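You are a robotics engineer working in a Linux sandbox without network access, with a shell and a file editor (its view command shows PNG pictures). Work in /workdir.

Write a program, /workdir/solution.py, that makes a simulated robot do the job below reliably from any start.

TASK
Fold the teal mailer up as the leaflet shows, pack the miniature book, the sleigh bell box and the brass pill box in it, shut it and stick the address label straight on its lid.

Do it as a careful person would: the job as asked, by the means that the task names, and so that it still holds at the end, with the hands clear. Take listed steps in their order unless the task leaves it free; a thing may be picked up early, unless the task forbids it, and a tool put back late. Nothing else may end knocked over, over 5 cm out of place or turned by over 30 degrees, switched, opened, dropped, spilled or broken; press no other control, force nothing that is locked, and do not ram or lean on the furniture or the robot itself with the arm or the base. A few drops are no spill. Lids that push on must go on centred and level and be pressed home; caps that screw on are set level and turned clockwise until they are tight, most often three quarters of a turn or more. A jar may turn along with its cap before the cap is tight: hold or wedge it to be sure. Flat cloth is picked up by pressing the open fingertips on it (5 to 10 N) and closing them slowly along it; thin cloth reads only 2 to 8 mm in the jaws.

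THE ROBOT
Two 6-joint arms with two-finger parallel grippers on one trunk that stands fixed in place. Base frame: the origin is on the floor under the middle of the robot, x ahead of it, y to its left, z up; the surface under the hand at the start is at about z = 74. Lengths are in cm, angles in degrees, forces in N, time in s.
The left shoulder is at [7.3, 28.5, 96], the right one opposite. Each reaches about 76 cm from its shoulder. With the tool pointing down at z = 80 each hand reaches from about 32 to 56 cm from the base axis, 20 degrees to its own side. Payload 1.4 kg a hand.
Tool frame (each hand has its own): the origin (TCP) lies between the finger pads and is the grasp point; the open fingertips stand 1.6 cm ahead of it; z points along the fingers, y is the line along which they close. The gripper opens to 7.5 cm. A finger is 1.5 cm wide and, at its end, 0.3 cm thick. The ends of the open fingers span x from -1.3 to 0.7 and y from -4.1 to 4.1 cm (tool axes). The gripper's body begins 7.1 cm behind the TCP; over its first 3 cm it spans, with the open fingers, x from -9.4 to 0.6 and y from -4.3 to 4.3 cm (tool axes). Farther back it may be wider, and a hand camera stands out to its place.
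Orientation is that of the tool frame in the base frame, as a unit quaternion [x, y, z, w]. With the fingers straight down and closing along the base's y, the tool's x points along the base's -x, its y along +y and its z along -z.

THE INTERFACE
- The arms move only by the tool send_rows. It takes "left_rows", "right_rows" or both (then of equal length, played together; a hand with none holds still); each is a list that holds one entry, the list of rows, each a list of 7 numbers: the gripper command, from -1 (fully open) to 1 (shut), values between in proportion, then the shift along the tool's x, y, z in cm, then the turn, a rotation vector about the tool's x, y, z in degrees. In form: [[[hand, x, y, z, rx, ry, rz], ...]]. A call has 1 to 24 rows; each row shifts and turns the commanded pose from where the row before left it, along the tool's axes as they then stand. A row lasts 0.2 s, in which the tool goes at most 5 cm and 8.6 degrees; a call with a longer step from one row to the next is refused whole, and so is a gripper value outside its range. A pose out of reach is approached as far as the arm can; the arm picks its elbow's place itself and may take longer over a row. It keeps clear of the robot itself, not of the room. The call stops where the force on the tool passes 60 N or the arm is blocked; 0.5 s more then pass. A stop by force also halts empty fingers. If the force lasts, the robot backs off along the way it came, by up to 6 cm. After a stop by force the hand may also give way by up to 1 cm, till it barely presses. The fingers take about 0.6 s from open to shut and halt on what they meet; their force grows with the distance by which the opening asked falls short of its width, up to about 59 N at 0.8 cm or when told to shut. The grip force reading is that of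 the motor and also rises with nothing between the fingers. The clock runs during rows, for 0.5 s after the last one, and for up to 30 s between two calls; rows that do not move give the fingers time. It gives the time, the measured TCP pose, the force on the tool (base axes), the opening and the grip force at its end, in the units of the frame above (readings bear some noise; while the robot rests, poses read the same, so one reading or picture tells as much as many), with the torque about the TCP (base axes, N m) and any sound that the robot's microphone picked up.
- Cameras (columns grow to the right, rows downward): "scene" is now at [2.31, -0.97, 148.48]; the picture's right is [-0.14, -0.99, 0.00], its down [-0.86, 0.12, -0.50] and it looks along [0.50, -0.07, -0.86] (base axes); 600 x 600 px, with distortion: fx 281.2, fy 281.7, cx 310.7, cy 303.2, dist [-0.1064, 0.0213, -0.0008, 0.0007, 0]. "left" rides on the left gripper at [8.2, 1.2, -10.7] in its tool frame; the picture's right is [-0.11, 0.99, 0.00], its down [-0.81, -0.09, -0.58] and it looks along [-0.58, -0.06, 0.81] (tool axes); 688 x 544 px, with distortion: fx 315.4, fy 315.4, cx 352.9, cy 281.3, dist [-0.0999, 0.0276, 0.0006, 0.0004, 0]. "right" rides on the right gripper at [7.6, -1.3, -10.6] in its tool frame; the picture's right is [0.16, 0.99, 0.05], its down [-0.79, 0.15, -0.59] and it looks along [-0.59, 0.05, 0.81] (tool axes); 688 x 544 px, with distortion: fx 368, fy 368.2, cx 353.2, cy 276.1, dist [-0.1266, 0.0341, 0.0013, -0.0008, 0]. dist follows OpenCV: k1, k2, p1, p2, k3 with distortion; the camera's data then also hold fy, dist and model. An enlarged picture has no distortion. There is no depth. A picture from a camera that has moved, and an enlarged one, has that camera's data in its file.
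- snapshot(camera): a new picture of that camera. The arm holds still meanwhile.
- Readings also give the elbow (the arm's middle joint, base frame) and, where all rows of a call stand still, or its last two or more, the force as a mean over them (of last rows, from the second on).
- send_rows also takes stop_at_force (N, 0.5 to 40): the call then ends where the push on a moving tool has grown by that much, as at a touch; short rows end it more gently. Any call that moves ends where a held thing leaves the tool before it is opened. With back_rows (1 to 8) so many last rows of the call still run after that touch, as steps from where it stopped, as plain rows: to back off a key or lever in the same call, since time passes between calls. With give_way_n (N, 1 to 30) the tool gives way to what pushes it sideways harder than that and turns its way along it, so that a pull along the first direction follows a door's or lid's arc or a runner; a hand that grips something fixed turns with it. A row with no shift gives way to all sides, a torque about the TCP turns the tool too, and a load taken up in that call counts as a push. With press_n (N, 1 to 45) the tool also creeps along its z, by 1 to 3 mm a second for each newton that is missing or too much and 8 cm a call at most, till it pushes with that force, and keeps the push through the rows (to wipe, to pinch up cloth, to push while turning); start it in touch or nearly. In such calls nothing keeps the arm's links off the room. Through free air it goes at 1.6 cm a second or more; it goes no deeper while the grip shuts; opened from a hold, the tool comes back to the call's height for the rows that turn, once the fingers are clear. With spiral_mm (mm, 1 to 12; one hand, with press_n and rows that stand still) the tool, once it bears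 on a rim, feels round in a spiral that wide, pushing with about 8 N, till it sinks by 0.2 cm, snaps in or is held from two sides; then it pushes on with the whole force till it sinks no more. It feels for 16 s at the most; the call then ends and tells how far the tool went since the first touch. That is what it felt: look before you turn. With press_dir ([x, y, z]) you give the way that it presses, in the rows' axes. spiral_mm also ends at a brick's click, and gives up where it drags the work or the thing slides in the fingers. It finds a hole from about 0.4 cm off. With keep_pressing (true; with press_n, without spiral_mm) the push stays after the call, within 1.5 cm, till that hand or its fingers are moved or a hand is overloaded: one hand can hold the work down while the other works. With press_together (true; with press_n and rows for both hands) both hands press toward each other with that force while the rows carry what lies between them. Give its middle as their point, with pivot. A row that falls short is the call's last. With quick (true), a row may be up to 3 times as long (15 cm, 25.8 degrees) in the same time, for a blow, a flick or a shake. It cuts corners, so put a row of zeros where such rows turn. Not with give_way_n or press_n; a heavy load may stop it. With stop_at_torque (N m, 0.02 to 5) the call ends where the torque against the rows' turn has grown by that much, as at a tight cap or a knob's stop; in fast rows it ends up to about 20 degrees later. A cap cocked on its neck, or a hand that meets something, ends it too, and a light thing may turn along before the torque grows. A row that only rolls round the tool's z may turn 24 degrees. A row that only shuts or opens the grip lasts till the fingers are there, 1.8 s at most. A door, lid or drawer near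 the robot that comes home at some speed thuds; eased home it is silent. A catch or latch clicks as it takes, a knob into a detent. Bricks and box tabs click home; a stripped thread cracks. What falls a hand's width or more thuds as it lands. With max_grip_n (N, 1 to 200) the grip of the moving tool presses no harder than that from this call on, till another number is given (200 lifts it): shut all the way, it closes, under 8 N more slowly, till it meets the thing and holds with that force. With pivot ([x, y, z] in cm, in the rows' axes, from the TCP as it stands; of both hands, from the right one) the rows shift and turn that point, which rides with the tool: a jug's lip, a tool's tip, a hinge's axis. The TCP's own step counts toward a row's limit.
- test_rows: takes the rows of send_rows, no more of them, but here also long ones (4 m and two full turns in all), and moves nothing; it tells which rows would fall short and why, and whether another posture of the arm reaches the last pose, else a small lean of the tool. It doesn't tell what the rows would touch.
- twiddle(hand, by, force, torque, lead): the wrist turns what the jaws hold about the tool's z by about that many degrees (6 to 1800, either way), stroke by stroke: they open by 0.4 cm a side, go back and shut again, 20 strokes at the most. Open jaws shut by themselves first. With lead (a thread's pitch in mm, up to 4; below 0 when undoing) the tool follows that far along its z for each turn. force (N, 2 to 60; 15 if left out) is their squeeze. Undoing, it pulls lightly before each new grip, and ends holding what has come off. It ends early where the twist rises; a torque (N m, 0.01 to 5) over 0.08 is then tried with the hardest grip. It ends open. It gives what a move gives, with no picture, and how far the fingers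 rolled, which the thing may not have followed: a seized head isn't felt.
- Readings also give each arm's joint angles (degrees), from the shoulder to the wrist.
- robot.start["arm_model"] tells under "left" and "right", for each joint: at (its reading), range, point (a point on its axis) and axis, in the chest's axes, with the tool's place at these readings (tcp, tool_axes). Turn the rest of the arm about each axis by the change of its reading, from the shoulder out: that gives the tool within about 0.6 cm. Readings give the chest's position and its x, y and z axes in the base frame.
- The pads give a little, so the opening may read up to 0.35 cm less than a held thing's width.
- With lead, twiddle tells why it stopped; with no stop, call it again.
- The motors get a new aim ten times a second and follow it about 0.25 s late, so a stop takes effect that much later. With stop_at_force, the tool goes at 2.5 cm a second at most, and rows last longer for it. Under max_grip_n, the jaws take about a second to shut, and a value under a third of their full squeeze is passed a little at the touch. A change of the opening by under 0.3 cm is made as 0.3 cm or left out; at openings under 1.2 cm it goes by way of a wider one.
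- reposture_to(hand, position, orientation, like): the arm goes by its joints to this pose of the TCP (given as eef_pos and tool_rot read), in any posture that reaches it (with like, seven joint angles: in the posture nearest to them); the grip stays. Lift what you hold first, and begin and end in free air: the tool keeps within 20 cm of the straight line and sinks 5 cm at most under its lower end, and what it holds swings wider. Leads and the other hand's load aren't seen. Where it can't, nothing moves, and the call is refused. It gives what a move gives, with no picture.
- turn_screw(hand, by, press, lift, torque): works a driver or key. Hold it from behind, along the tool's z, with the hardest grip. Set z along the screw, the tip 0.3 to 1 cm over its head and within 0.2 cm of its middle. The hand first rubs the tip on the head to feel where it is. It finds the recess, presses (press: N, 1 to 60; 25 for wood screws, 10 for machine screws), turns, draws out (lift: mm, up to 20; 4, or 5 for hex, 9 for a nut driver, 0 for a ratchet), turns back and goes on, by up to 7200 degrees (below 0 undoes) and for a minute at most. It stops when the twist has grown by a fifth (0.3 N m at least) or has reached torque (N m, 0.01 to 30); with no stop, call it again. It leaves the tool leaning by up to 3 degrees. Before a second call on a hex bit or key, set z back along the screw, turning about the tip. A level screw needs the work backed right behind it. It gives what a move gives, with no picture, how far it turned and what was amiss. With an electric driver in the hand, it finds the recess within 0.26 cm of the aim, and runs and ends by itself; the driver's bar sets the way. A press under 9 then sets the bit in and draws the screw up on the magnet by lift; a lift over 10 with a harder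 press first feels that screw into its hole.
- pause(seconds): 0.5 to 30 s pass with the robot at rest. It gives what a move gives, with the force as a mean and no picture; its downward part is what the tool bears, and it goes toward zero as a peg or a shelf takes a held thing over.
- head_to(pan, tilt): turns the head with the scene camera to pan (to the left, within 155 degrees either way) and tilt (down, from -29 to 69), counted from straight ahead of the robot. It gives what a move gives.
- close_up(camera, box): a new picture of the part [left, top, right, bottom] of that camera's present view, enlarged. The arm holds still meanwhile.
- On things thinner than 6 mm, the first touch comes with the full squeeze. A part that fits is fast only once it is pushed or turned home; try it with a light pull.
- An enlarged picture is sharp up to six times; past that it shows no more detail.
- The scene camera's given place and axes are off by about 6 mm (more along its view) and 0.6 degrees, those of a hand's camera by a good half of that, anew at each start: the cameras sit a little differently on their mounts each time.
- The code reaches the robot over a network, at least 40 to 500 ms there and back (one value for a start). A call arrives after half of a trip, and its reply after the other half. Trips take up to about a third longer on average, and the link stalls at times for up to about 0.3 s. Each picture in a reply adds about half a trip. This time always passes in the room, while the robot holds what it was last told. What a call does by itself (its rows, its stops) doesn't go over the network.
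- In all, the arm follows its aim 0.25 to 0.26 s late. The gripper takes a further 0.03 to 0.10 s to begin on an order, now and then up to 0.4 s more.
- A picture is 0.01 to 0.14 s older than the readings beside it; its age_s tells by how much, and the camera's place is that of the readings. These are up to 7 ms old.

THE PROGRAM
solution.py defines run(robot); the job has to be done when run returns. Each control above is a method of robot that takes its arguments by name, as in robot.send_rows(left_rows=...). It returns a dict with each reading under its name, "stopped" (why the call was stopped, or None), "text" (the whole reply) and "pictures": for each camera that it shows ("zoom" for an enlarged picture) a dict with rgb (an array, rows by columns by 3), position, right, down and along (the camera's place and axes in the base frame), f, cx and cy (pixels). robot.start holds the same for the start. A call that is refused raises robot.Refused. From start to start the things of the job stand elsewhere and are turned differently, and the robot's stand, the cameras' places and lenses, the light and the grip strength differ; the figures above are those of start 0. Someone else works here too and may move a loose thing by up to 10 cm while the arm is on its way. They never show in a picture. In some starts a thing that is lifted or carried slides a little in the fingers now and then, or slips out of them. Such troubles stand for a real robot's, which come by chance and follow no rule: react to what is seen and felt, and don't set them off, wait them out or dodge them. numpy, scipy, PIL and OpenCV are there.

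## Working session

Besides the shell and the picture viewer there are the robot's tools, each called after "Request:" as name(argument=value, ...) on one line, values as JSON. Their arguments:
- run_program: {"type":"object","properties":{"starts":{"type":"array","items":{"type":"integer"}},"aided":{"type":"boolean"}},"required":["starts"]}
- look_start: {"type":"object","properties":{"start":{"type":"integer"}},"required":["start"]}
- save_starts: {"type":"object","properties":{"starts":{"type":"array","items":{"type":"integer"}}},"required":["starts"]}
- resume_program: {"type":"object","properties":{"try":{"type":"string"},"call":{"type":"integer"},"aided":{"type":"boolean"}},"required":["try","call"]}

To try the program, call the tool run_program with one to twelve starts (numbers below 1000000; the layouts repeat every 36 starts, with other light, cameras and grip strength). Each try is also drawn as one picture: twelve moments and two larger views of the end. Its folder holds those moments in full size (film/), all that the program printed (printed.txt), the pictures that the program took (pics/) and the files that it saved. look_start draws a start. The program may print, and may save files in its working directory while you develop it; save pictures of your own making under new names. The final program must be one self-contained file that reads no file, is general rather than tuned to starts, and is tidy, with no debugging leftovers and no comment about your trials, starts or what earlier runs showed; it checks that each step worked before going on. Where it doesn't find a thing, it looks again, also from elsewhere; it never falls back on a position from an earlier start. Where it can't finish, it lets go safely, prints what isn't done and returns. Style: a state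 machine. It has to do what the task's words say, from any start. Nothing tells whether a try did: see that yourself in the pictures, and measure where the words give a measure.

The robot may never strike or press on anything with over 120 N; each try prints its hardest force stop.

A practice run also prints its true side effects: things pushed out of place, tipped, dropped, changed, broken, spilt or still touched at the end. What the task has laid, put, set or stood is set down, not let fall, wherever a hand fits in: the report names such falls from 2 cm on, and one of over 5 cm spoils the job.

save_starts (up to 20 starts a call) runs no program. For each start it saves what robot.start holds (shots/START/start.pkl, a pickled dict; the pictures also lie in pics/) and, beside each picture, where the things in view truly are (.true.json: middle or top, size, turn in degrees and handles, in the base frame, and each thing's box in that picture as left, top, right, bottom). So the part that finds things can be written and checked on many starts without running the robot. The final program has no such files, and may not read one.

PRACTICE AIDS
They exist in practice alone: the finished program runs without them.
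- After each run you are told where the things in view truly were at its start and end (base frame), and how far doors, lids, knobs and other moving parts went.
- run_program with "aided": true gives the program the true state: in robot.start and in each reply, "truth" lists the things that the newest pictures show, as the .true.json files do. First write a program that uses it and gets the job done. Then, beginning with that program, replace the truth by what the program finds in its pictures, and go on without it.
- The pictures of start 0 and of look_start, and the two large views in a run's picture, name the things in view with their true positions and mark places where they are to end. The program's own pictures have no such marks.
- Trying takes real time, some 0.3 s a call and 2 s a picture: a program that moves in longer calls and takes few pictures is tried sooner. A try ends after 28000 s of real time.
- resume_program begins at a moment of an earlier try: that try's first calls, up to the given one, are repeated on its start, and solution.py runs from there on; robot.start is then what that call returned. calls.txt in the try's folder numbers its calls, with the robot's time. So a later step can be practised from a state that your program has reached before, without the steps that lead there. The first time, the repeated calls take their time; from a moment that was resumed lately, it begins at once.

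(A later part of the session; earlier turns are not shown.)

```bash
cd /workdir && cat src/c_model.py src/d_rig.py
```

```text
# The mailer's frame: x to its right, y toward the lid, z up from the table under its floor.
CARD = 0.3
HALF_LONG, HALF_WIDE, HIGH = 9.82, 5.9, 6.31
EAR_X, WING_X, ROLL = 9.49, 8.72, 0.67
LID_Y, TUCK_Y = 12.23, 23.66


def mirrored(points, sx=1, sy=1):
    return [(sx * x, sy * y) for x, y in points]


def cut_pattern():
    """Each panel's parent, a point on its crease, the way it extends, and its outline."""
    def across(points):
        return points + mirrored(points, sx=-1)[::-1]

    def along(points):
        return points + mirrored(points, sy=-1)[::-1]

    top, inner = HALF_LONG + HIGH, HALF_LONG + HIGH + ROLL
    ear = [(EAR_X, 6.3), (14.5, 6.3), (14.9, 6.7), (14.9, 10.4), (12.42, 11.76), (EAR_X, 11.93)]
    wing = [(WING_X, 12.47), (9.55, 12.6), (10.4, 12.97), (11.2, 13.55), (12.1, 14.45), (13.05, 15.7),
            (14.05, 17.27), (14.05, 21.1), (WING_X, 22.95)]
    panels = {
        "floor": (None, (0, 0), Y, across([(HALF_LONG, -HALF_WIDE), (HALF_LONG, HALF_WIDE)])),
        "front": ("floor", (0, -HALF_WIDE), -Y,
                  across([(0.3, -11.1), (0.85, -11.5), (1.05, -12.14), (EAR_X, -12.14), (EAR_X, -HALF_WIDE)])),
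        "back": ("floor", (0, HALF_WIDE), Y, across([(EAR_X, HALF_WIDE), (EAR_X, LID_Y)])),
        "lid": ("back", (0, LID_Y), Y, across([(WING_X, LID_Y), (WING_X, TUCK_Y)])),
        "tuck": ("lid", (0, TUCK_Y), Y,
                 across([(8.22, TUCK_Y), (8.22, 26.95), (8.04, 27.87), (7.52, 28.65), (6.74, 29.17), (5.82, 29.35)])),
    }
    for s in (-1, 1):
        panels["outer", s] = ("floor", (s * HALF_LONG, 0), s * X,
                              mirrored(along([(HALF_LONG, HALF_WIDE), (10.4, 6.05), (top, 6.05)]), s))
        panels["top", s] = (("outer", s), (s * top, 0), s * X, mirrored(along([(top, 5.63), (inner, 5.61)]), s))
        panels["inner", s] = (("top", s), (s * inner, 0), s * X, mirrored(along([(inner, 5.61), (22.8, 5.33)]), s))
        panels["front ear", s] = ("front", (s * EAR_X, 0), s * X, mirrored(ear, s, -1))
        panels["back ear", s] = ("back", (s * EAR_X, 0), s * X, mirrored(ear, s))
        panels["wing", s] = ("lid", (s * WING_X, 0), s * X, mirrored(wing, s))
    return panels


PANELS = cut_pattern()
SLOTS = [mirrored([(8.88, 1.86), (9.36, 1.86), (9.36, 4.33), (8.88, 4.33)], sx, sy)
         for sx in (-1, 1) for sy in (-1, 1)]


def folded(angles):
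    """For each panel, the motion that takes it from the flat blank to its folded place."""
    places = {}
    for name, (parent, crease, outward, _) in PANELS.items():
        places[name] = np.eye(4) if parent is None else places[parent] @ about(
            np.array([*crease, CARD / 2]), (outward[1], -outward[0], 0), angles.get(name, 0.0))
    return places


class Picture:
    """A picture with its camera's lens and pose."""

    def __init__(self, data):
        self.rgb = np.asarray(data["rgb"])
        axes = Rotation.from_matrix(np.array([data["right"], data["down"], data["along"]]).T).as_matrix()
        self.T = pose(axes, data["position"])
        self.focal = np.array([data["f"], data.get("fy", data["f"])])
        self.centre = np.array([data["cx"], data["cy"]])
        self.dist = np.array(data.get("dist", np.zeros(5)), float)
        self.hidden = np.zeros(self.rgb.shape[:2], np.uint8)

    def hide(self, solids):
        """Marks the pixels that convex solids cover, each given by its corners."""
        for corners in solids:
            local = apply(inv(self.T), corners)
            local = local[local[:, 2] > 0.2 * np.linalg.norm(local, axis=1)]
            if len(local) > 2:
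                cv2.fillConvexPoly(self.hidden, cv2.convexHull(self.pixels(local).astype(np.int32)), 1)

    def pixels(self, points):
        """Pixels of points that are given in the camera's own frame."""
        depth = np.maximum(points[..., 2], 0.05)
        x, y = points[..., 0] / depth, points[..., 1] / depth
        k1, k2, p1, p2, _ = self.dist
        r = np.minimum(x * x + y * y, 4.0)
        gain = 1 + k1 * r + k2 * r * r
        bent = np.stack([x * gain + 2 * p1 * x * y + p2 * (r + 2 * x * x),
                         y * gain + 2 * p2 * x * y + p1 * (r + 2 * y * y)], -1)
        return np.clip(bent * self.focal + self.centre, -2e4, 2e4)

    def project(self, points):
        return self.pixels(apply(inv(self.T), points))

    def rays(self, pixels):
        flat = (np.asarray(pixels, float).reshape(-1, 1, 2) - self.centre) / self.focal
        flat = cv2.undistortPoints(flat, np.eye(3), self.dist).reshape(-1, 2)
        return np.c_[flat, np.ones(len(flat))] @ self.T[:3, :3].T

    def on_level(self, pixels, z):
        rays = self.rays(pixels)
        return self.T[:3, 3] + rays * ((z - self.T[2, 3]) / rays[:, 2:])

    def shows(self, pixels, margin=2):
        size = np.array(self.rgb.shape[1::-1])
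        cells = np.clip(np.round(pixels), 0, size - 1).astype(int)
        return (((pixels >= margin) & (pixels <= size - 1 - margin)).all(-1)
                & (self.hidden[cells[..., 1], cells[..., 0]] == 0))


def sample(image, pixels):
    pixels = pixels.astype(np.float32)
    return cv2.remap(image, pixels[..., 0], pixels[..., 1], cv2.INTER_LINEAR, borderMode=cv2.BORDER_REPLICATE)


class Trouble(Exception):
    """A step of the job cannot be carried out."""


OPEN = 7.5
FRICTION_LAG = np.array([0.14, 0.33, 0.27, 0.2, 0.3, 0.3])
JOINT_STIFFNESS = np.array([78.0, 78.0, 78.0, 11.0, 11.0, 11.0])
TIP = np.array([0.1, 0.0, 1.6])
MID_POSTURE = np.array([0.0, 30.0, 100.0, 35.0, 0.0, 0.0])
# Spreads of an arm's errors: joint zeros, gains and bends, swivel play, link lengths, base, camera aim.
ARM_SPREAD = np.repeat([2.5, 0.25, 0.2, 0.15, 0.23, 0.9, 0.8, 0.3], [6, 6, 6, 1, 4, 3, 3, 3])


def twist(x, centre=np.zeros(3)):
    return pose(p=x[:3]) @ about(centre, x[3:], 1.0)


def block(xs, ys, zs):
    return np.array(list(product(xs, ys, zs)), float)


def between(A, B, share):
    return pose(A[:3, :3] @ turn(rotvec(inv(A) @ B), share), A[:3, 3] + share * (B[:3, 3] - A[:3, 3]))


def apart(A, B):
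    return np.linalg.norm(A[:3, 3] - B[:3, 3]), np.linalg.norm(rotvec(inv(A) @ B))


# A hand's pose, its opening (None keeps it) and the force in newtons that its fingertips exert there.
Station = namedtuple("Station", "pose opening push", defaults=(None, (0.0, 0.0, 0.0)))


class Arm:
    """An arm's readings and command, and the calibration that links them to the hand's true pose."""

    def __init__(self, start, name):
        self.name, self.side = name, 1 if name == "right" else -1
        self.kinematics = Kinematics(start, name)
        self.read(start)
        self.command, self.grip = self.reading, self.opening
        self.given_mount = inv(self.reading) @ Picture(start["pictures"][name]).T
        self.camera_at = self.given_mount[:3, 3]
        self.errors, self.lead = np.zeros(len(ARM_SPREAD)), np.zeros(6)
        self.trim, self.sightings = np.zeros(3), []
        self.aim, self.push = self.pose(), np.zeros(3)

    def read(self, reply):
        self.reading = pose(Rotation.from_quat(reply[self.name + "_tool_rot"]).as_matrix(),
                            reply[self.name + "_eef_pos"])
        self.opening = reply[self.name + "_opening"]
        self.force = np.array(reply[self.name + "_contact_force"])

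    def mount(self):
        return pose(self.given_mount[:3, :3] @ turn(self.errors[29:], 1.0), self.camera_at)

    def model(self, q, play, slopes=False):
        """The true tool pose at these joint readings, and if asked how it changes with the errors."""
        e = self.errors
        swing = (q - MID_POSTURE - [35 * self.side, 0, 0, 0, 0, 0]) / [50, 50, 50, 50, 50, 80]
        T, points, axes = self.kinematics.chain(
            q + e[:6] + e[6:12] * swing + e[12:18] * swing ** 2 + np.eye(6)[0] * e[18] * play)
        links = np.diff(points[:5], axis=0) / self.kinematics.lengths[:, None]
        T = twist(e[23:29], points[0]) @ pose(p=e[19:23] @ links) @ T
        if not slopes:
            return T
        camera = T @ self.mount()
        joints = np.c_[np.radians(np.cross(axes, camera[:3, 3] - points)), axes]
        base = np.c_[np.radians(np.cross(np.eye(3), camera[:3, 3] - points[0])), np.eye(3)]
        return T, np.vstack([joints, joints * swing[:, None], joints * swing[:, None] ** 2, joints[0] * play,
                             np.c_[links, 0 * links], np.eye(6)[:3], base,
                             np.c_[np.zeros((3, 3)), camera[:3, :3].T]]).T

    def play(self):
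        return self.lead[0] / FRICTION_LAG[0]

    def at(self, q):
        return pose(p=self.trim) @ self.model(q, self.play())

    def pose(self):
        return self.at(self.kinematics.solve(self.reading)[0])

    def joints_for(self, T):
        """The joint readings at which the hand truly has this pose, and their spare range."""
        T = pose(p=-self.trim) @ T
        q, spare = self.kinematics.solve(T)
        for _ in range(3):
            q, spare = self.kinematics.solve(self.kinematics.chain(q + self.errors[:6])[0]
                                             @ inv(self.model(q, self.play())) @ T, self.errors[:6])
        return q, spare

    def give(self, q):
        """By how many degrees each joint yields to a newton at the fingertips, along each axis."""
        T, points, axes = self.kinematics.chain(q)
        return np.degrees(np.cross(axes, apply(T, TIP) - points) / 100 / JOINT_STIFFNESS[:, None])

    def pushing(self):
        """The force that the fingertips exert, from how far the joints lag behind their command."""
        q, wanted = (self.kinematics.solve(T)[0] for T in (self.reading, self.command))
        return np.linalg.lstsq(self.give(q), wanted - self.lead - q, rcond=None)[0]

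    def solids(self):
        """Convex hulls around the arm; the first five, the gripper, show in its own camera."""
        T, half = self.pose(), self.opening / 2
        parts = [block((-9.7, 0.9), (-4.6, 4.6), (-10.5, -6.8))]
        for s in (-1, 1):
            parts += [np.vstack([block((-0.6, 0.8), (half - 0.15, half + 0.45), (1.75,)),
                                 block((-6.5, 0.9), (half - 0.15, half + 2.2), (-4.4,))]) * [1, s, 1],
                      block((-9.6, 0.9), (half - 0.15, half + 2.4), (-7, -4.2)) * [1, s, 1]]
        parts += [block((-8, -1), (-3.5, 3.5), (-20, -10)),
                  np.vstack([block((-1, 0), (-1.2, 1.2), (-13, -10)),
                             self.camera_at + block((-2, 3), (-2.3, 2.3), (-3.5, 1))])]
        joints, cube = self.kinematics.chain(self.kinematics.solve(T)[0])[1], block(*[(-4, 4)] * 3)
        return [apply(T, part) for part in parts] + [np.vstack([a + cube, b + cube])
                                                     for a, b in zip(joints[1:4], joints[2:5])]

    def calibrate(self):
        """Fits the errors to the camera poses that were measured against the mailer."""
        for _ in range(5):
            H, g = np.diag(ARM_SPREAD ** -2.0), -self.errors / ARM_SPREAD ** 2
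            for q, play, seen, spread in self.sightings:
                T, J = self.model(q, play, slopes=True)
                camera = T @ self.mount()
                miss = np.r_[seen[:3, 3] - camera[:3, 3], rotvec(seen @ inv(camera))]
                weight = np.linalg.inv(spread + 0.08 ** 2 * np.eye(6))
                H, g = H + J.T @ weight @ J, g + J.T @ weight @ miss
            self.errors = self.errors + np.linalg.solve(H, g)


class Rig:
    """Moves the hands along paths of true poses and takes pictures."""

    def __init__(self, robot):
        self.robot = robot
        self.left, self.right = (Arm(robot.start, name) for name in HANDS)
        self.arms = {-1: self.left, 1: self.right}
        self.scene_mount = np.eye(4)
        self.clicks = 0

    def take(self, reply):
        for arm in self.arms.values():
            arm.read(reply)
        self.clicks += reply["text"].count("click")
        return reply

    def wait(self, seconds=0.5):
        self.take(self.robot.pause(seconds=seconds))

    def move(self, paths, speed=10.0, **options):
        """Leads hands through their stations or plain poses, all in step."""
        tracks = {arm: [Station(arm.aim, arm.grip, arm.push)] for arm in paths}
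        for stations in zip(*paths.values()):
            legs = {}
            for arm, station in zip(paths, stations):
                start, (T, opening, push) = tracks[arm][-1], station if isinstance(station, tuple) else Station(station)
                legs[arm] = (start, Station(T, start.opening if opening is None else opening, np.array(push, float)))
            rows = max(max(np.divide((*apart(a.pose, b.pose), np.linalg.norm(a.push - b.push)),
                                     (0.2 * speed, min(7.0, 2.5 + 0.5 * speed), 2.5))) for a, b in legs.values())
            rows = max(1, math.ceil(rows - 0.02))
            for arm, (a, b) in legs.items():
                tracks[arm] += [Station(between(a.pose, b.pose, share), a.opening + share * (b.opening - a.opening),
                                        a.push + share * (b.push - a.push)) for share in np.arange(1, rows + 1) / rows]
        return self.follow({arm: track[1:] for arm, track in tracks.items()}, options)

    def follow(self, tracks, options):
        joints = {arm: [arm.joints_for(T) for T, _, _ in [Station(arm.aim)] + track] for arm, track in tracks.items()}
        for arm, postures in joints.items():
            worst = min(postures[1:], key=lambda posture: posture[1])
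            if worst[1] < 0.5:
                raise Trouble(f"the {arm.name} hand cannot reach along its path (joints {worst[0].round()})")
        first = 0
        while first < len(next(iter(tracks.values()))):
            rows = {}
            for arm, track in tracks.items():
                rows[arm.name + "_rows"] = [[self.row(arm, track[k], joints[arm][k][0], joints[arm][k + 1][0])
                                             for k in range(first, min(first + 24, len(track)))]]
            reply = self.take(self.robot.send_rows(**rows, **options))
            let_go = re.search(r"row (\d+).*held thing left", reply["text"])
            first += int(let_go[1]) if let_go else 24
            if let_go:
                for arm in tracks:
                    arm.command = arm.reading
            elif reply["stopped"] or "out of reach" in reply["text"]:
                for arm in tracks:
                    arm.command, arm.aim, arm.push = arm.reading, arm.pose(), np.zeros(3)
                raise Trouble(f"a move was cut short ({reply['stopped']})")
        return reply

    @staticmethod
    def row(arm, station, before, after):
        """The row for one step; each joint's command leads by what friction and the push hold it back."""
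        arm.aim, arm.grip, arm.push = station
        arm.lead = np.clip(arm.lead + after - before, -FRICTION_LAG, FRICTION_LAG)
        command = arm.kinematics.chain(after + arm.lead + arm.give(after) @ arm.push)[0]
        step = inv(arm.command) @ command
        shift, spin = step[:3, 3], rotvec(step)
        share = 1 / max(1.0, np.linalg.norm(shift) / 4.9, np.linalg.norm(spin) / 8.5)
        arm.command = arm.command @ pose(turn(spin, share), shift * share)
        return [float(v) for v in (np.clip(1 - 2 * arm.grip / OPEN, -1, 1), *shift * share, *spin * share)]

    def picture(self, arm=None, box=None):
        """A picture from a hand's camera or the head's, with the camera's calibrated pose."""
        name = arm.name if arm else "scene"
        if box is None:
            picture = Picture(self.robot.snapshot(camera=name)["pictures"][name])
        else:
            picture = Picture(self.robot.close_up(camera=name, box=[int(v) for v in box])["pictures"]["zoom"])
        picture.arm = arm
        if arm:
            arm.reading = picture.T @ inv(arm.given_mount)
            picture.T = arm.pose() @ arm.mount()
        else:
            picture.T = picture.T @ self.scene_mount
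        for other in self.arms.values():
            picture.hide(other.solids()[:5] if other is arm else other.solids())
        return picture
```

```bash
cd /workdir && cat src/e_vision.py src/f_job.py
```

```text
NAMES = list(PANELS)
PATTERN_SCALE, PATTERN_CORNER = 20, np.array([-24.0, -13.0])


def pattern_map():
    """The flat blank as a raster that holds each spot's panel number."""
    raster = np.full((44 * PATTERN_SCALE, 48 * PATTERN_SCALE), -1, np.int16)
    for k, outline in [*enumerate(panel[3] for panel in PANELS.values()), *((-1, slot) for slot in SLOTS)]:
        cv2.fillPoly(raster, [np.round((outline - PATTERN_CORNER) * PATTERN_SCALE).astype(np.int32)], k)
    return raster


PATTERN = pattern_map()


def panel_at(points):
    cells = np.round((np.clip(points[..., :2], -99, 99) - PATTERN_CORNER) * PATTERN_SCALE).astype(int)
    return PATTERN[np.clip(cells[..., 1], 0, len(PATTERN) - 1), np.clip(cells[..., 0], 0, PATTERN.shape[1] - 1)]


def edge_samples():
    """Points along every panel's rim: place, outward direction, panel, and the panel beyond it or -1."""
    rows = []
    for k, outline, sense in ([(k, panel[3], 1) for k, panel in enumerate(PANELS.values())]
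                              + [(0, slot, -1) for slot in SLOTS]):
        outline = np.array(outline, float)
        sense *= np.sign(cv2.contourArea(outline.astype(np.float32), True))
        for a, b in zip(outline, np.roll(outline, -1, 0)):
            count = max(1, int(np.linalg.norm(b - a) / 0.45))
            outward = sense * unit([b[1] - a[1], a[0] - b[0]])
            rows += [[*(a + (b - a) * (i + 0.5) / count), CARD / 2, *outward, 0, k] for i in range(count)]
    rows = np.array(rows)
    return rows[:, :3], rows[:, 3:6], rows[:, 6].astype(int), panel_at(rows[:, :3] + 0.12 * rows[:, 3:6])


RIM, RIM_OUT, RIM_PANEL, RIM_BEYOND = edge_samples()


def carried_by(name):
    """Which panels turn along with this one."""
    def hangs_on(other):
        return other is not None and (other == name or hangs_on(PANELS[other][0]))
    return np.array([hangs_on(other) for other in NAMES])


def teal_of(picture):
    """How teal each pixel is: in grey levels, and as a share of its brightness."""
    if not hasattr(picture, "teal"):
        image = cv2.GaussianBlur(picture.rgb.astype(np.float32), (0, 0), 0.7)
        red, green, blue = image.transpose(2, 0, 1)
        level = (green + blue) / 2 - red
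        share = (level - np.maximum(np.abs(green - blue) - 0.6 * level, 0)) / ((green + blue) / 2 + 8)
        picture.teal = np.dstack([level, share, red])
    return picture.teal


class Mailer:
    """Where the mailer lies and how far each crease is folded."""

    def __init__(self, T):
        self.T, self.angles = T, {name: 0.0 for name in NAMES[1:]}

    def places(self, angles=None):
        return np.array([self.T @ place for place in folded({**self.angles, **(angles or {})}).values()])

    def place(self, name, angles=None):
        return self.T @ folded({**self.angles, **(angles or {})})[name]


def first_hit(places, eye, points):
    """The share of the way from the eye to each point at which a panel is met first."""
    nearest = np.full(len(points), np.inf)
    for k, place in enumerate(places):
        back = inv(place)
        start, ends = apply(back, eye), apply(back, points)
        for face in (0.0, CARD):
            share = (face - start[2]) / (ends[:, 2] - start[2] + 1e-9)
            hit = (panel_at(start + share[:, None] * (ends - start)) == k) & (share > 0)
            nearest = np.where(hit, np.minimum(nearest, share), nearest)
    return nearest


def visible_rim(picture, places, using=None):
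    """The rim points at which teal should end in a picture: places, panels, pixels and normals.

    Teal ends at the mailer's outline, and on both sides of the brown stripe of a cut edge.
    """
    def dot(a, b):
        return (a * b).sum(1, keepdims=True)

    def units(vectors):
        return vectors / (np.sqrt(dot(vectors, vectors)) + 1e-9)

    chosen = np.arange(len(RIM)) if using is None else np.flatnonzero(using[RIM_PANEL])
    eye, panel, cut = picture.T[:3, 3], RIM_PANEL[chosen], RIM_BEYOND[chosen, None] < 0
    R = places[panel, :3, :3]
    middles = np.einsum("nij,nj->ni", R, RIM[chosen]) + places[panel, :3, 3]
    outward, normal = np.einsum("nij,nj->ni", R, RIM_OUT[chosen]), R[:, :, 2]
    distance, view, tangent = np.linalg.norm(eye - middles, axis=1), units(eye - middles), np.cross(normal, outward)
    across, facing = units(np.cross(tangent, view)), dot(view, normal)
    striped = cut[:, 0] & (dot(view, outward)[:, 0] * CARD * picture.focal[0] / distance > 2.0)
    away, through = across * np.sign(dot(across, outward)), across * np.sign(dot(across, normal))
    kinds = [(~striped & (np.abs(facing[:, 0]) > 0.12), np.where(cut, np.sign(facing) * normal, away), away),
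             (striped, -normal, through), (striped, normal, -through)]
    rows = np.concatenate([np.flatnonzero(mask) for mask, _, _ in kinds])
    points = middles[rows] + CARD / 2 * np.vstack([offset[mask] for mask, offset, _ in kinds])
    across = np.vstack([way[mask] for mask, _, way in kinds])
    pixels = picture.project(points)
    normals = picture.project(points + 0.02 * across) - pixels
    along = units(picture.project(points + 0.02 * tangent[rows]) - pixels)
    normals = units(normals - along * dot(normals, along))
    beside = first_hit(places, eye, points + np.where(striped[rows, None], -0.2, 0.2) * across)
    keep = ((first_hit(places, eye, points) > 1 - 0.6 / distance[rows]) & (np.isfinite(beside) == striped[rows])
            & picture.shows(pixels, 4) & (-view[rows] @ picture.T[:3, 2] > 0.3))
    return points[keep], panel[rows][keep], pixels[keep], normals[keep]


def edge_profiles(picture, pixels, normals, reach):
    """Along each normal: the steps in pixels, how fast the teal drops, and how clearly it ends there."""
    steps = np.arange(-int(reach) - 4, int(reach) + 4.1, 0.5)
    spots = pixels[:, None] + steps[None, :, None] * normals[:, None]
    level, share, _ = sample(teal_of(picture), spots).transpose(2, 0, 1)
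    inside = picture.shows(spots, 1)
    drop = level[:, 3:-7] - level[:, 7:-3]
    ends = ((share[:, :-10] > 0.2) & (level[:, 8:-2] < 0.62 * level[:, :-10]) & inside[:, :-10] & inside[:, 10:]
            & (drop >= np.roll(drop, 1, 1)) & (drop >= np.roll(drop, -1, 1)))
    return steps[5:-5], drop, ends * drop / (np.abs(level[:, :-10]) + 10)


def find_edges(picture, pixels, normals, reach):
    """How far along each normal the teal ends, within a reach in pixels, and whether it does."""
    steps, drop, merit = edge_profiles(picture, pixels, normals, reach.max())
    merit = merit * (np.abs(steps) <= reach[:, None]) * np.exp(-0.5 * (steps / reach[:, None]) ** 2)
    rows, best = np.arange(len(pixels)), np.clip(merit.argmax(1), 1, len(steps) - 2)
    before, peak, after = (drop[rows, best + k] for k in (-1, 0, 1))
    nudge = 0.25 * (before - after) / np.minimum(before - 2 * peak + after, -1e-3)
    return steps[best] + np.clip(nudge, -0.5, 0.5), merit[rows, best] > 0.12


def edge_slopes(picture, points, pixels, normals):
    """By how many pixels each rim point moves along its normal for a cm along each axis."""
    return np.stack([((picture.project(points + 0.01 * e) - pixels) * normals).sum(1) * 100 for e in np.eye(3)], 1)


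def search_place(mailer, picture, slide, using):
    """Slides and turns the mailer on the table to where most rim points of some panels meet an edge."""
    points, _, pixels, normals = visible_rim(picture, mailer.places(), using)
    if len(points) < 20:
        return
    scale = picture.focal[0] / np.linalg.norm(mailer.T[:3, 3] - picture.T[:3, 3])
    steps, _, merit = edge_profiles(picture, pixels, normals, 2 * slide * scale)
    near = np.minimum(cv2.GaussianBlur(np.float32(merit > 0.12), (0, 1), 0.5 * scale) * 1.25 * scale, 1)
    slope = edge_slopes(picture, points, pixels, normals)
    J = np.c_[slope[:, :2], np.radians(np.cross(points - mailer.T[:3, 3], slope)[:, 2])]
    shifts = np.linspace(-slide, slide, 2 * math.ceil(slide / 0.3) + 1)
    moves = block(shifts, shifts, 4 * shifts)
    cells = np.clip(np.round((moves @ J.T - steps[0]) * 2), 0, len(steps) - 1).astype(int)
    votes = near[np.arange(len(points)), cells].sum(1) - 3 * ((moves / [1, 1, 4] / slide) ** 2).sum(1)
    x, y, yaw = moves[votes.argmax()]
    mailer.T = twist([x, y, 0, 0, 0, yaw], mailer.T[:3, 3]) @ mailer.T


def in_pixels(picture, points, length):
    return np.clip(length * picture.focal[0] / np.linalg.norm(points - picture.T[:3, 3], axis=1), 2.5, 70)


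def fit_mailer(mailer, pictures, slide, creases, cameras, reaches, using=None):
    """Fits the model's rim to the pictures, changing the mailer and the pictures' camera poses.

    slide, creases and cameras give how far the mailer's place (cm), its angles (degrees, by name) and each
    camera (cm, degrees) may be off; reaches are the search widths of the rounds, in cm. Returns for each
    panel how many rim points were expected and how many matched, and the covariance of the unknowns.
    """
    spread = np.r_[slide, slide, 5 * slide, list(creases.values()), np.repeat(np.ravel(cameras), 3)] + 1e-4
    total, first_camera = np.zeros(len(spread)), 3 + len(creases)
    for reach in reaches:
        places, blocks, misses, scales, panels = mailer.places(), [], [], [], []
        expected = np.zeros(len(NAMES))
        for k, picture in enumerate(pictures):
            points, panel, pixels, normals = visible_rim(picture, places, using)
            expected += np.bincount(panel, minlength=len(NAMES))
            if not len(points):
                continue
            width = in_pixels(picture, points, reach)
            miss, found = find_edges(picture, pixels, normals, width)
            slope = edge_slopes(picture, points, pixels, normals)

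            def turning(centre):
                return np.radians(np.cross(points - centre, slope))

            J = np.zeros((len(points), len(spread)))
            J[:, :2], J[:, 2] = slope[:, :2], turning(mailer.T[:3, 3])[:, 2]
            for j, name in enumerate(creases):
                _, crease, outward, _ = PANELS[name]
                place = places[NAMES.index(name)]
                axis = place[:3, :3] @ [outward[1], -outward[0], 0]
                J[:, 3 + j] = turning(apply(place, [*crease, CARD / 2])) @ axis * carried_by(name)[panel]
            J[:, first_camera + 6 * k:][:, :6] = -np.c_[slope, turning(picture.T[:3, 3])]
            blocks.append(J[found])
            misses.append(miss[found])
            scales.append(width[found] / 4)
            panels.append(panel[found])
        if not blocks:
            return expected, 0 * expected, np.diag(spread ** 2)
        J, miss, scale, panel = (np.concatenate(part) for part in (blocks, misses, scales, panels))
        step = np.zeros(len(spread))
        for widen in (3.0, 2.0, 1.4, 1.0, 1.0, 1.0):
            weight = 0.3 / ((widen * scale) ** 2 + (miss - J @ step) ** 2)
            H = J.T @ (weight[:, None] * J) + np.diag(spread ** -2.0)
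            step = np.linalg.solve(H, J.T @ (weight * miss) - total / spread ** 2)
        total += step
        mailer.T = twist([*step[:2], 0, 0, 0, step[2]], mailer.T[:3, 3]) @ mailer.T
        for name, change in zip(creases, step[3:]):
            mailer.angles[name] += change
        for picture, change in zip(pictures, step[first_camera:].reshape(-1, 6)):
            picture.T = twist(change, picture.T[:3, 3]) @ picture.T
    matched = np.bincount(panel[np.abs(miss - J @ step) < 1.6 * scale], minlength=len(NAMES))
    return expected, matched, np.linalg.inv(H)


def agreement(places, pictures, using, reach):
    """How many rim points of some panels meet an edge in the pictures, less a share of those that do not."""
    total = 0.0
    for picture in pictures:
        points, _, pixels, normals = visible_rim(picture, places, using)
        if len(points):
            width = in_pixels(picture, points, reach)
            miss, found = find_edges(picture, pixels, normals, width)
            total += (found * (1 - 0.5 * (miss / width) ** 2) - 0.35).sum()
    return total


def track_mailer(mailer, pictures, slide, ranges):
    """Finds the mailer anew after it slid by up to so many cm and creases moved within (low, high) ranges."""
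    cameras = [(0.15, 0.4) if picture.arm else (0.02, 0.02) for picture in pictures]

    def steady(unknown):
        return ~np.any([carried_by(name) for name in unknown] + [np.zeros(len(NAMES), bool)], axis=0)

    for reach in (slide, slide / 3):
        search_place(mailer, pictures[0], reach, steady(ranges))
    fit_mailer(mailer, pictures, min(slide, 0.5), {}, cameras, (0.5, 0.3), steady(ranges))
    unknown = sorted(ranges, key=NAMES.index)
    for k, name in enumerate(unknown):
        using, (low, high) = carried_by(name) & steady(unknown[k + 1:]), ranges[name]
        mailer.angles[name] = max(np.arange(low, high + 1, 2.0 if using.sum() > 3 else 4.0),
                                  key=lambda angle: agreement(mailer.places({name: angle}), pictures, using, 0.35))
    loose = {name: 6.0 if name in ranges else 1.5 for name in NAMES[1:]}
    return fit_mailer(mailer, pictures, min(slide, 0.3), loose, cameras, (0.5, 0.3, 0.2, 0.2))[:2]


def table_grid(z, step=0.5):
    xs, ys = np.meshgrid(np.arange(0, 100, step), np.arange(-75, 75, step), indexing="ij")
    return np.dstack([xs, ys, np.full_like(xs, z)])


def search_blank(picture, table):
    """The flat blank's rough pose, and the share of it that shows as teal."""
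    grid = table_grid(table)
    pixels = picture.project(grid)
    teal = ((sample(teal_of(picture), pixels)[..., 1] > 0.22) & picture.shows(pixels)).astype(np.float32)
    spots = np.dstack(np.meshgrid(*[np.arange(-31, 31.1, 0.5)] * 2, indexing="ij"))
    best = (0.0, np.eye(4))
    for yaw in range(0, 360, 4):
        shape = (panel_at(spots @ turn(Z, yaw)[:2, :2]) >= 0).astype(np.float32)
        _, cover, _, (column, row) = cv2.minMaxLoc(
            cv2.filter2D(teal, -1, shape / shape.sum(), borderType=cv2.BORDER_CONSTANT))
        if cover > best[0]:
            best = (cover, pose(turn(Z, yaw), grid[row, column]))
    return best[::-1]


TIP_CORNER = np.array([0.62, 3.88, 1.6])


def sight_fingertips(arm, pictures):
    """The camera's place on the hand, from the open fingertips' dark outlines against the table."""
    lens, rays = pictures[0], []
    grey = np.percentile([picture.rgb[..., 1] for picture in pictures], 70, axis=0).astype(np.float32)
    for side in (-1, 1):
        corner = TIP_CORNER * [1, side, 1]
        tip, root = lens.pixels(apply(inv(arm.mount()), [corner, corner + [0.1, 0.1 * side, -1.6]]))
        along, steps = unit(root - tip), np.arange(-36, 36, 0.25)
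        spots = tip + steps[:, None, None] * along + steps[None, :, None] * [along[1], -along[0]]
        patch = sample(grey, spots)
        dark = patch < (np.median(patch[:40]) + np.percentile(patch[-20:], 10)) / 2
        _, parts = cv2.connectedComponents(dark.astype(np.uint8))
        finger = parts == np.bincount(parts[-1][dark[-1]], minlength=1).argmax()
        row = finger.any(1).argmax()
        if not 0 < row < len(steps) - 30:
            raise Trouble(f"the {arm.name} fingertips do not show in their camera")
        ray = lens.rays(spots[row, int(np.flatnonzero(finger[row + 6]).mean())])[0]
        rays.append(unit(arm.mount()[:3, :3] @ lens.T[:3, :3].T @ ray))
    depths = np.linalg.lstsq(np.c_[-rays[0], rays[1]], 2 * TIP_CORNER * Y, rcond=None)[0]
    return TIP_CORNER * [1, 0, 1] - depths @ rays / 2


def plan_view(picture, image, frame, half, step):
    """An image resampled on a square of a frame's plane, rows along its x; NaN where the picture shows none."""
    marks = np.arange(-round(half / step), round(half / step) + 1) * step
    grid = apply(frame, np.dstack([*np.meshgrid(marks, marks, indexing="ij"), np.zeros((len(marks),) * 2)]))
    pixels = picture.project(grid)
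    return grid, sample(image, pixels), picture.shows(pixels)


# The label's frame: x along its lines of text, y toward the feeder's back. Its front strip overhangs.
LABEL_X, LABEL_Y, FEEDER_FRONT, FEEDER_HIGH = 5.0, 4.6, -2.2, 7.5
LABEL = block((-LABEL_X, LABEL_X), (-LABEL_Y, LABEL_Y), (0,))
FEEDER = block((-6, 6), (FEEDER_FRONT, 9.6), (-FEEDER_HIGH, 0))


def match_label(picture, frame, half, step, yaws):
    """The pose near a frame at which a light label on a dark feeder best matches a picture, and how well."""
    def detail(image):
        return cv2.GaussianBlur(image, (0, 0), 0.8) - cv2.GaussianBlur(image, (0, 0), 8)

    grey, best = np.log(picture.rgb.astype(np.float32).mean(2) + 40), (frame, 0.0)
    rim = round(12.8 / step)
    for yaw in yaws:
        turned = frame @ pose(turn(Z, yaw))
        grid, view, seen = plan_view(picture, grey, turned, half + rim * step, step)
        sketch = np.full((2 * rim + 1,) * 2, 0.75, np.float32)
        for shade, corners in ((0.0, FEEDER), (1.0, LABEL)):
            spots = apply(inv(turned), picture.on_level(picture.project(apply(turned, corners)), frame[2, 3]))
            cv2.fillConvexPoly(sketch, cv2.convexHull(np.int32(np.round(spots[:, 1::-1] / step) + rim)), shade)
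        score = cv2.matchTemplate(detail(view) * seen, detail(sketch), cv2.TM_CCOEFF_NORMED)
        _, peak, _, (column, row) = cv2.minMaxLoc(score * seen[rim:-rim, rim:-rim])
        if peak > best[1]:
            best = pose(turned[:3, :3], grid[row + rim, column + rim]), peak
    return best


def hand(lean=(0, 0), heading=0.0):
    """Fingers down with the gripper's bulge toward the heading, the top leaning by degrees toward (x, y)."""
    return turn([-lean[1], lean[0], 0], 1.0) @ turn(Z, heading) @ DOWN


def tip_at(point, R, spot=TIP):
    """The tool pose that puts a spot of the hand at a point."""
    return pose(R, point - R @ spot)


def polar(size, degrees):
    return size * np.array([math.cos(math.radians(degrees)), math.sin(math.radians(degrees))])


class Bench:
    """What the robot knows of its work, and the moves and looks that all steps share."""

    def __init__(self, robot):
        self.rig = Rig(robot)
        self.arms = self.rig.arms
        self.mailer = None

    def swing(self, goals, speed=20.0):
        """Brings hands to their stations by turning each joint evenly."""
        ways, rows = {}, 1
        for arm, goal in goals.items():
            T, grip = goal[:2] if isinstance(goal, tuple) else (goal, arm.grip)
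            start, (end, spare) = arm.joints_for(arm.aim)[0], arm.joints_for(self.within_reach(arm, T))
            if spare < 0.5:
                raise Trouble(f"the {arm.name} hand cannot reach its station (joints {end.round()})")
            ways[arm] = (start, end, grip)
            marks = [arm.at(q) for q in np.linspace(start, end, 6)]
            for A, B in zip(marks, marks[1:]):
                rows = max(rows, math.ceil(5 * max(np.divide(apart(A, B), (0.2 * speed, 7.6)))))
        self.rig.follow({arm: [Station(arm.at(q), grip, np.zeros(3)) for q in np.linspace(start, end, rows + 1)[1:]]
                         for arm, (start, end, grip) in ways.items()}, {})

    def rest(self, arm):
        return pose(hand((-15, 0)), (32, -36 * arm.side, 100))

    def overview(self):
        """An enlarged picture of the mailer from the head."""
        corners = np.vstack([apply(place, np.c_[PANELS[name][3], np.zeros(len(PANELS[name][3]))])
                             for name, place in zip(NAMES, self.mailer.places())])
        pixels = self.scene.project(corners)
        middle, half = (pixels.min(0) + pixels.max(0)) / 2, np.ptp(pixels, axis=0).max() / 2 + 18
        return self.rig.picture(box=np.clip([*middle - half, *middle + half], 0, len(self.scene.rgb)))

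    def look(self, ranges=(), slide=1.5, arms=()):
        """Measures the mailer's place and angles anew; ranges bound the creases that may have moved."""
        pictures = [self.overview(), *(self.rig.picture(arm) for arm in arms)]
        expected, matched = track_mailer(self.mailer, pictures, slide, dict(ranges))
        log('LOOK', self.mailer.T[:2, 3], round(rotvec(self.mailer.T)[2], 1), fmt({k: self.mailer.angles[k] for k in ranges}, -1), f'{matched.sum()}/{expected.sum():.0f}', *[f'{nm(n)}:{b}/{a:.0f}' for n, a, b in zip(NAMES, expected, matched) if n in ranges and b < .6 * a], '| true', truth_text())
        return matched.sum() / max(expected.sum(), 60)

    def find_blank(self):
        self.swing({arm: (self.rest(arm), OPEN) for arm in self.arms.values()})
        for pan, tilt in ((0, 62), (20, 55), (-20, 55)):
            self.rig.take(self.rig.robot.head_to(pan=pan, tilt=tilt))
            self.scene = self.rig.picture()
            T, cover = search_blank(self.scene, 74.0)
            if cover > 0.55:
                break
        else:
            raise Trouble("the flat mailer is not to be seen")
        self.mailer = Mailer(T)
        view = self.overview()
        given = view.T
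        fit_mailer(self.mailer, [view], 3.0, {}, [(1.5, 0.7)], (2.5, 1.5, 0.8, 0.4, 0.2))
        shift = pose(p=given[:3, 3] - view.T[:3, 3])
        self.mailer.T = shift @ self.mailer.T
        self.rig.scene_mount = inv(given) @ shift @ view.T
        self.scene.T = self.scene.T @ self.rig.scene_mount
        return "calibrate"

    def calibrate(self):
        """Looks at the blank from many poses with each hand and fits the arms' errors."""
        for arm in self.arms.values():
            s, pictures = arm.side, []
            middle = apply(self.mailer.T, (0, 5, 0))
            for (x, y, z), lean, heading in (((0, 0, 14), (-10, 5), 20), ((-6, 6, 10), (0, 0), -20),
                                             ((-9, 10, 8), (-20, 20), -50), ((6, 10, 7), (-5, -10), 0),
                                             ((12, 0, 12), (-25, 10), 30), ((3, -7, 6), (-10, 25), 60),
                                             ((-5, -6, 10), (10, 20), 95), ((-12, 0, 6), (-25, 0), 120),
                                             ((-6, 8, 6), (15, 10), 80), ((-10, 3, 7), (0, 35), 10)):
                goal = pose(hand((lean[0], -s * lean[1]), s * heading), middle + [x, -s * y, z])
                self.swing({arm: (goal, OPEN)})
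                self.rig.wait()
                picture = self.rig.picture(arm)
                pictures.append(picture)
                reaches = (4.0, 3.0, 2.0) * (len(arm.sightings) < 2) + (1.5, 0.8, 0.4, 0.2, 0.2)
                expected, matched, spread = fit_mailer(self.mailer, [picture], 0.0, {}, [(2.0, 5.0)], reaches)
                if matched.sum() > 90:
                    arm.sightings.append((arm.kinematics.solve(arm.reading)[0], arm.play(), picture.T, spread[3:, 3:]))
                    log(arm.name, int(expected.sum()), matched.sum(), 'miss', picture.T[:3, 3] - (arm.pose() @ arm.mount())[:3, 3])
                    arm.calibrate()
            if len(arm.sightings) < 5:
                raise Trouble(f"the {arm.name} hand's camera does not find the mailer")
            for _ in range(3):
                arm.camera_at = sight_fingertips(arm, pictures)
                arm.calibrate()
            log(arm.camera_at - arm.given_mount[:3, 3], arm.errors)
            self.swing({arm: self.rest(arm)})
        return "try1"

    @staticmethod
    def within_reach(arm, T, spot=TIP, spare=6.0):
        """The pose, leaned toward the shoulder about a spot of the hand as far as the joints need."""
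        point = apply(T, spot)
        axis = unit(np.cross(point - arm.kinematics.base, Z))
        options = [about(point, axis, lean) @ T for lean in range(0, 60, 2)]
        return next((option for option in options if arm.joints_for(option)[1] >= spare), T)
```

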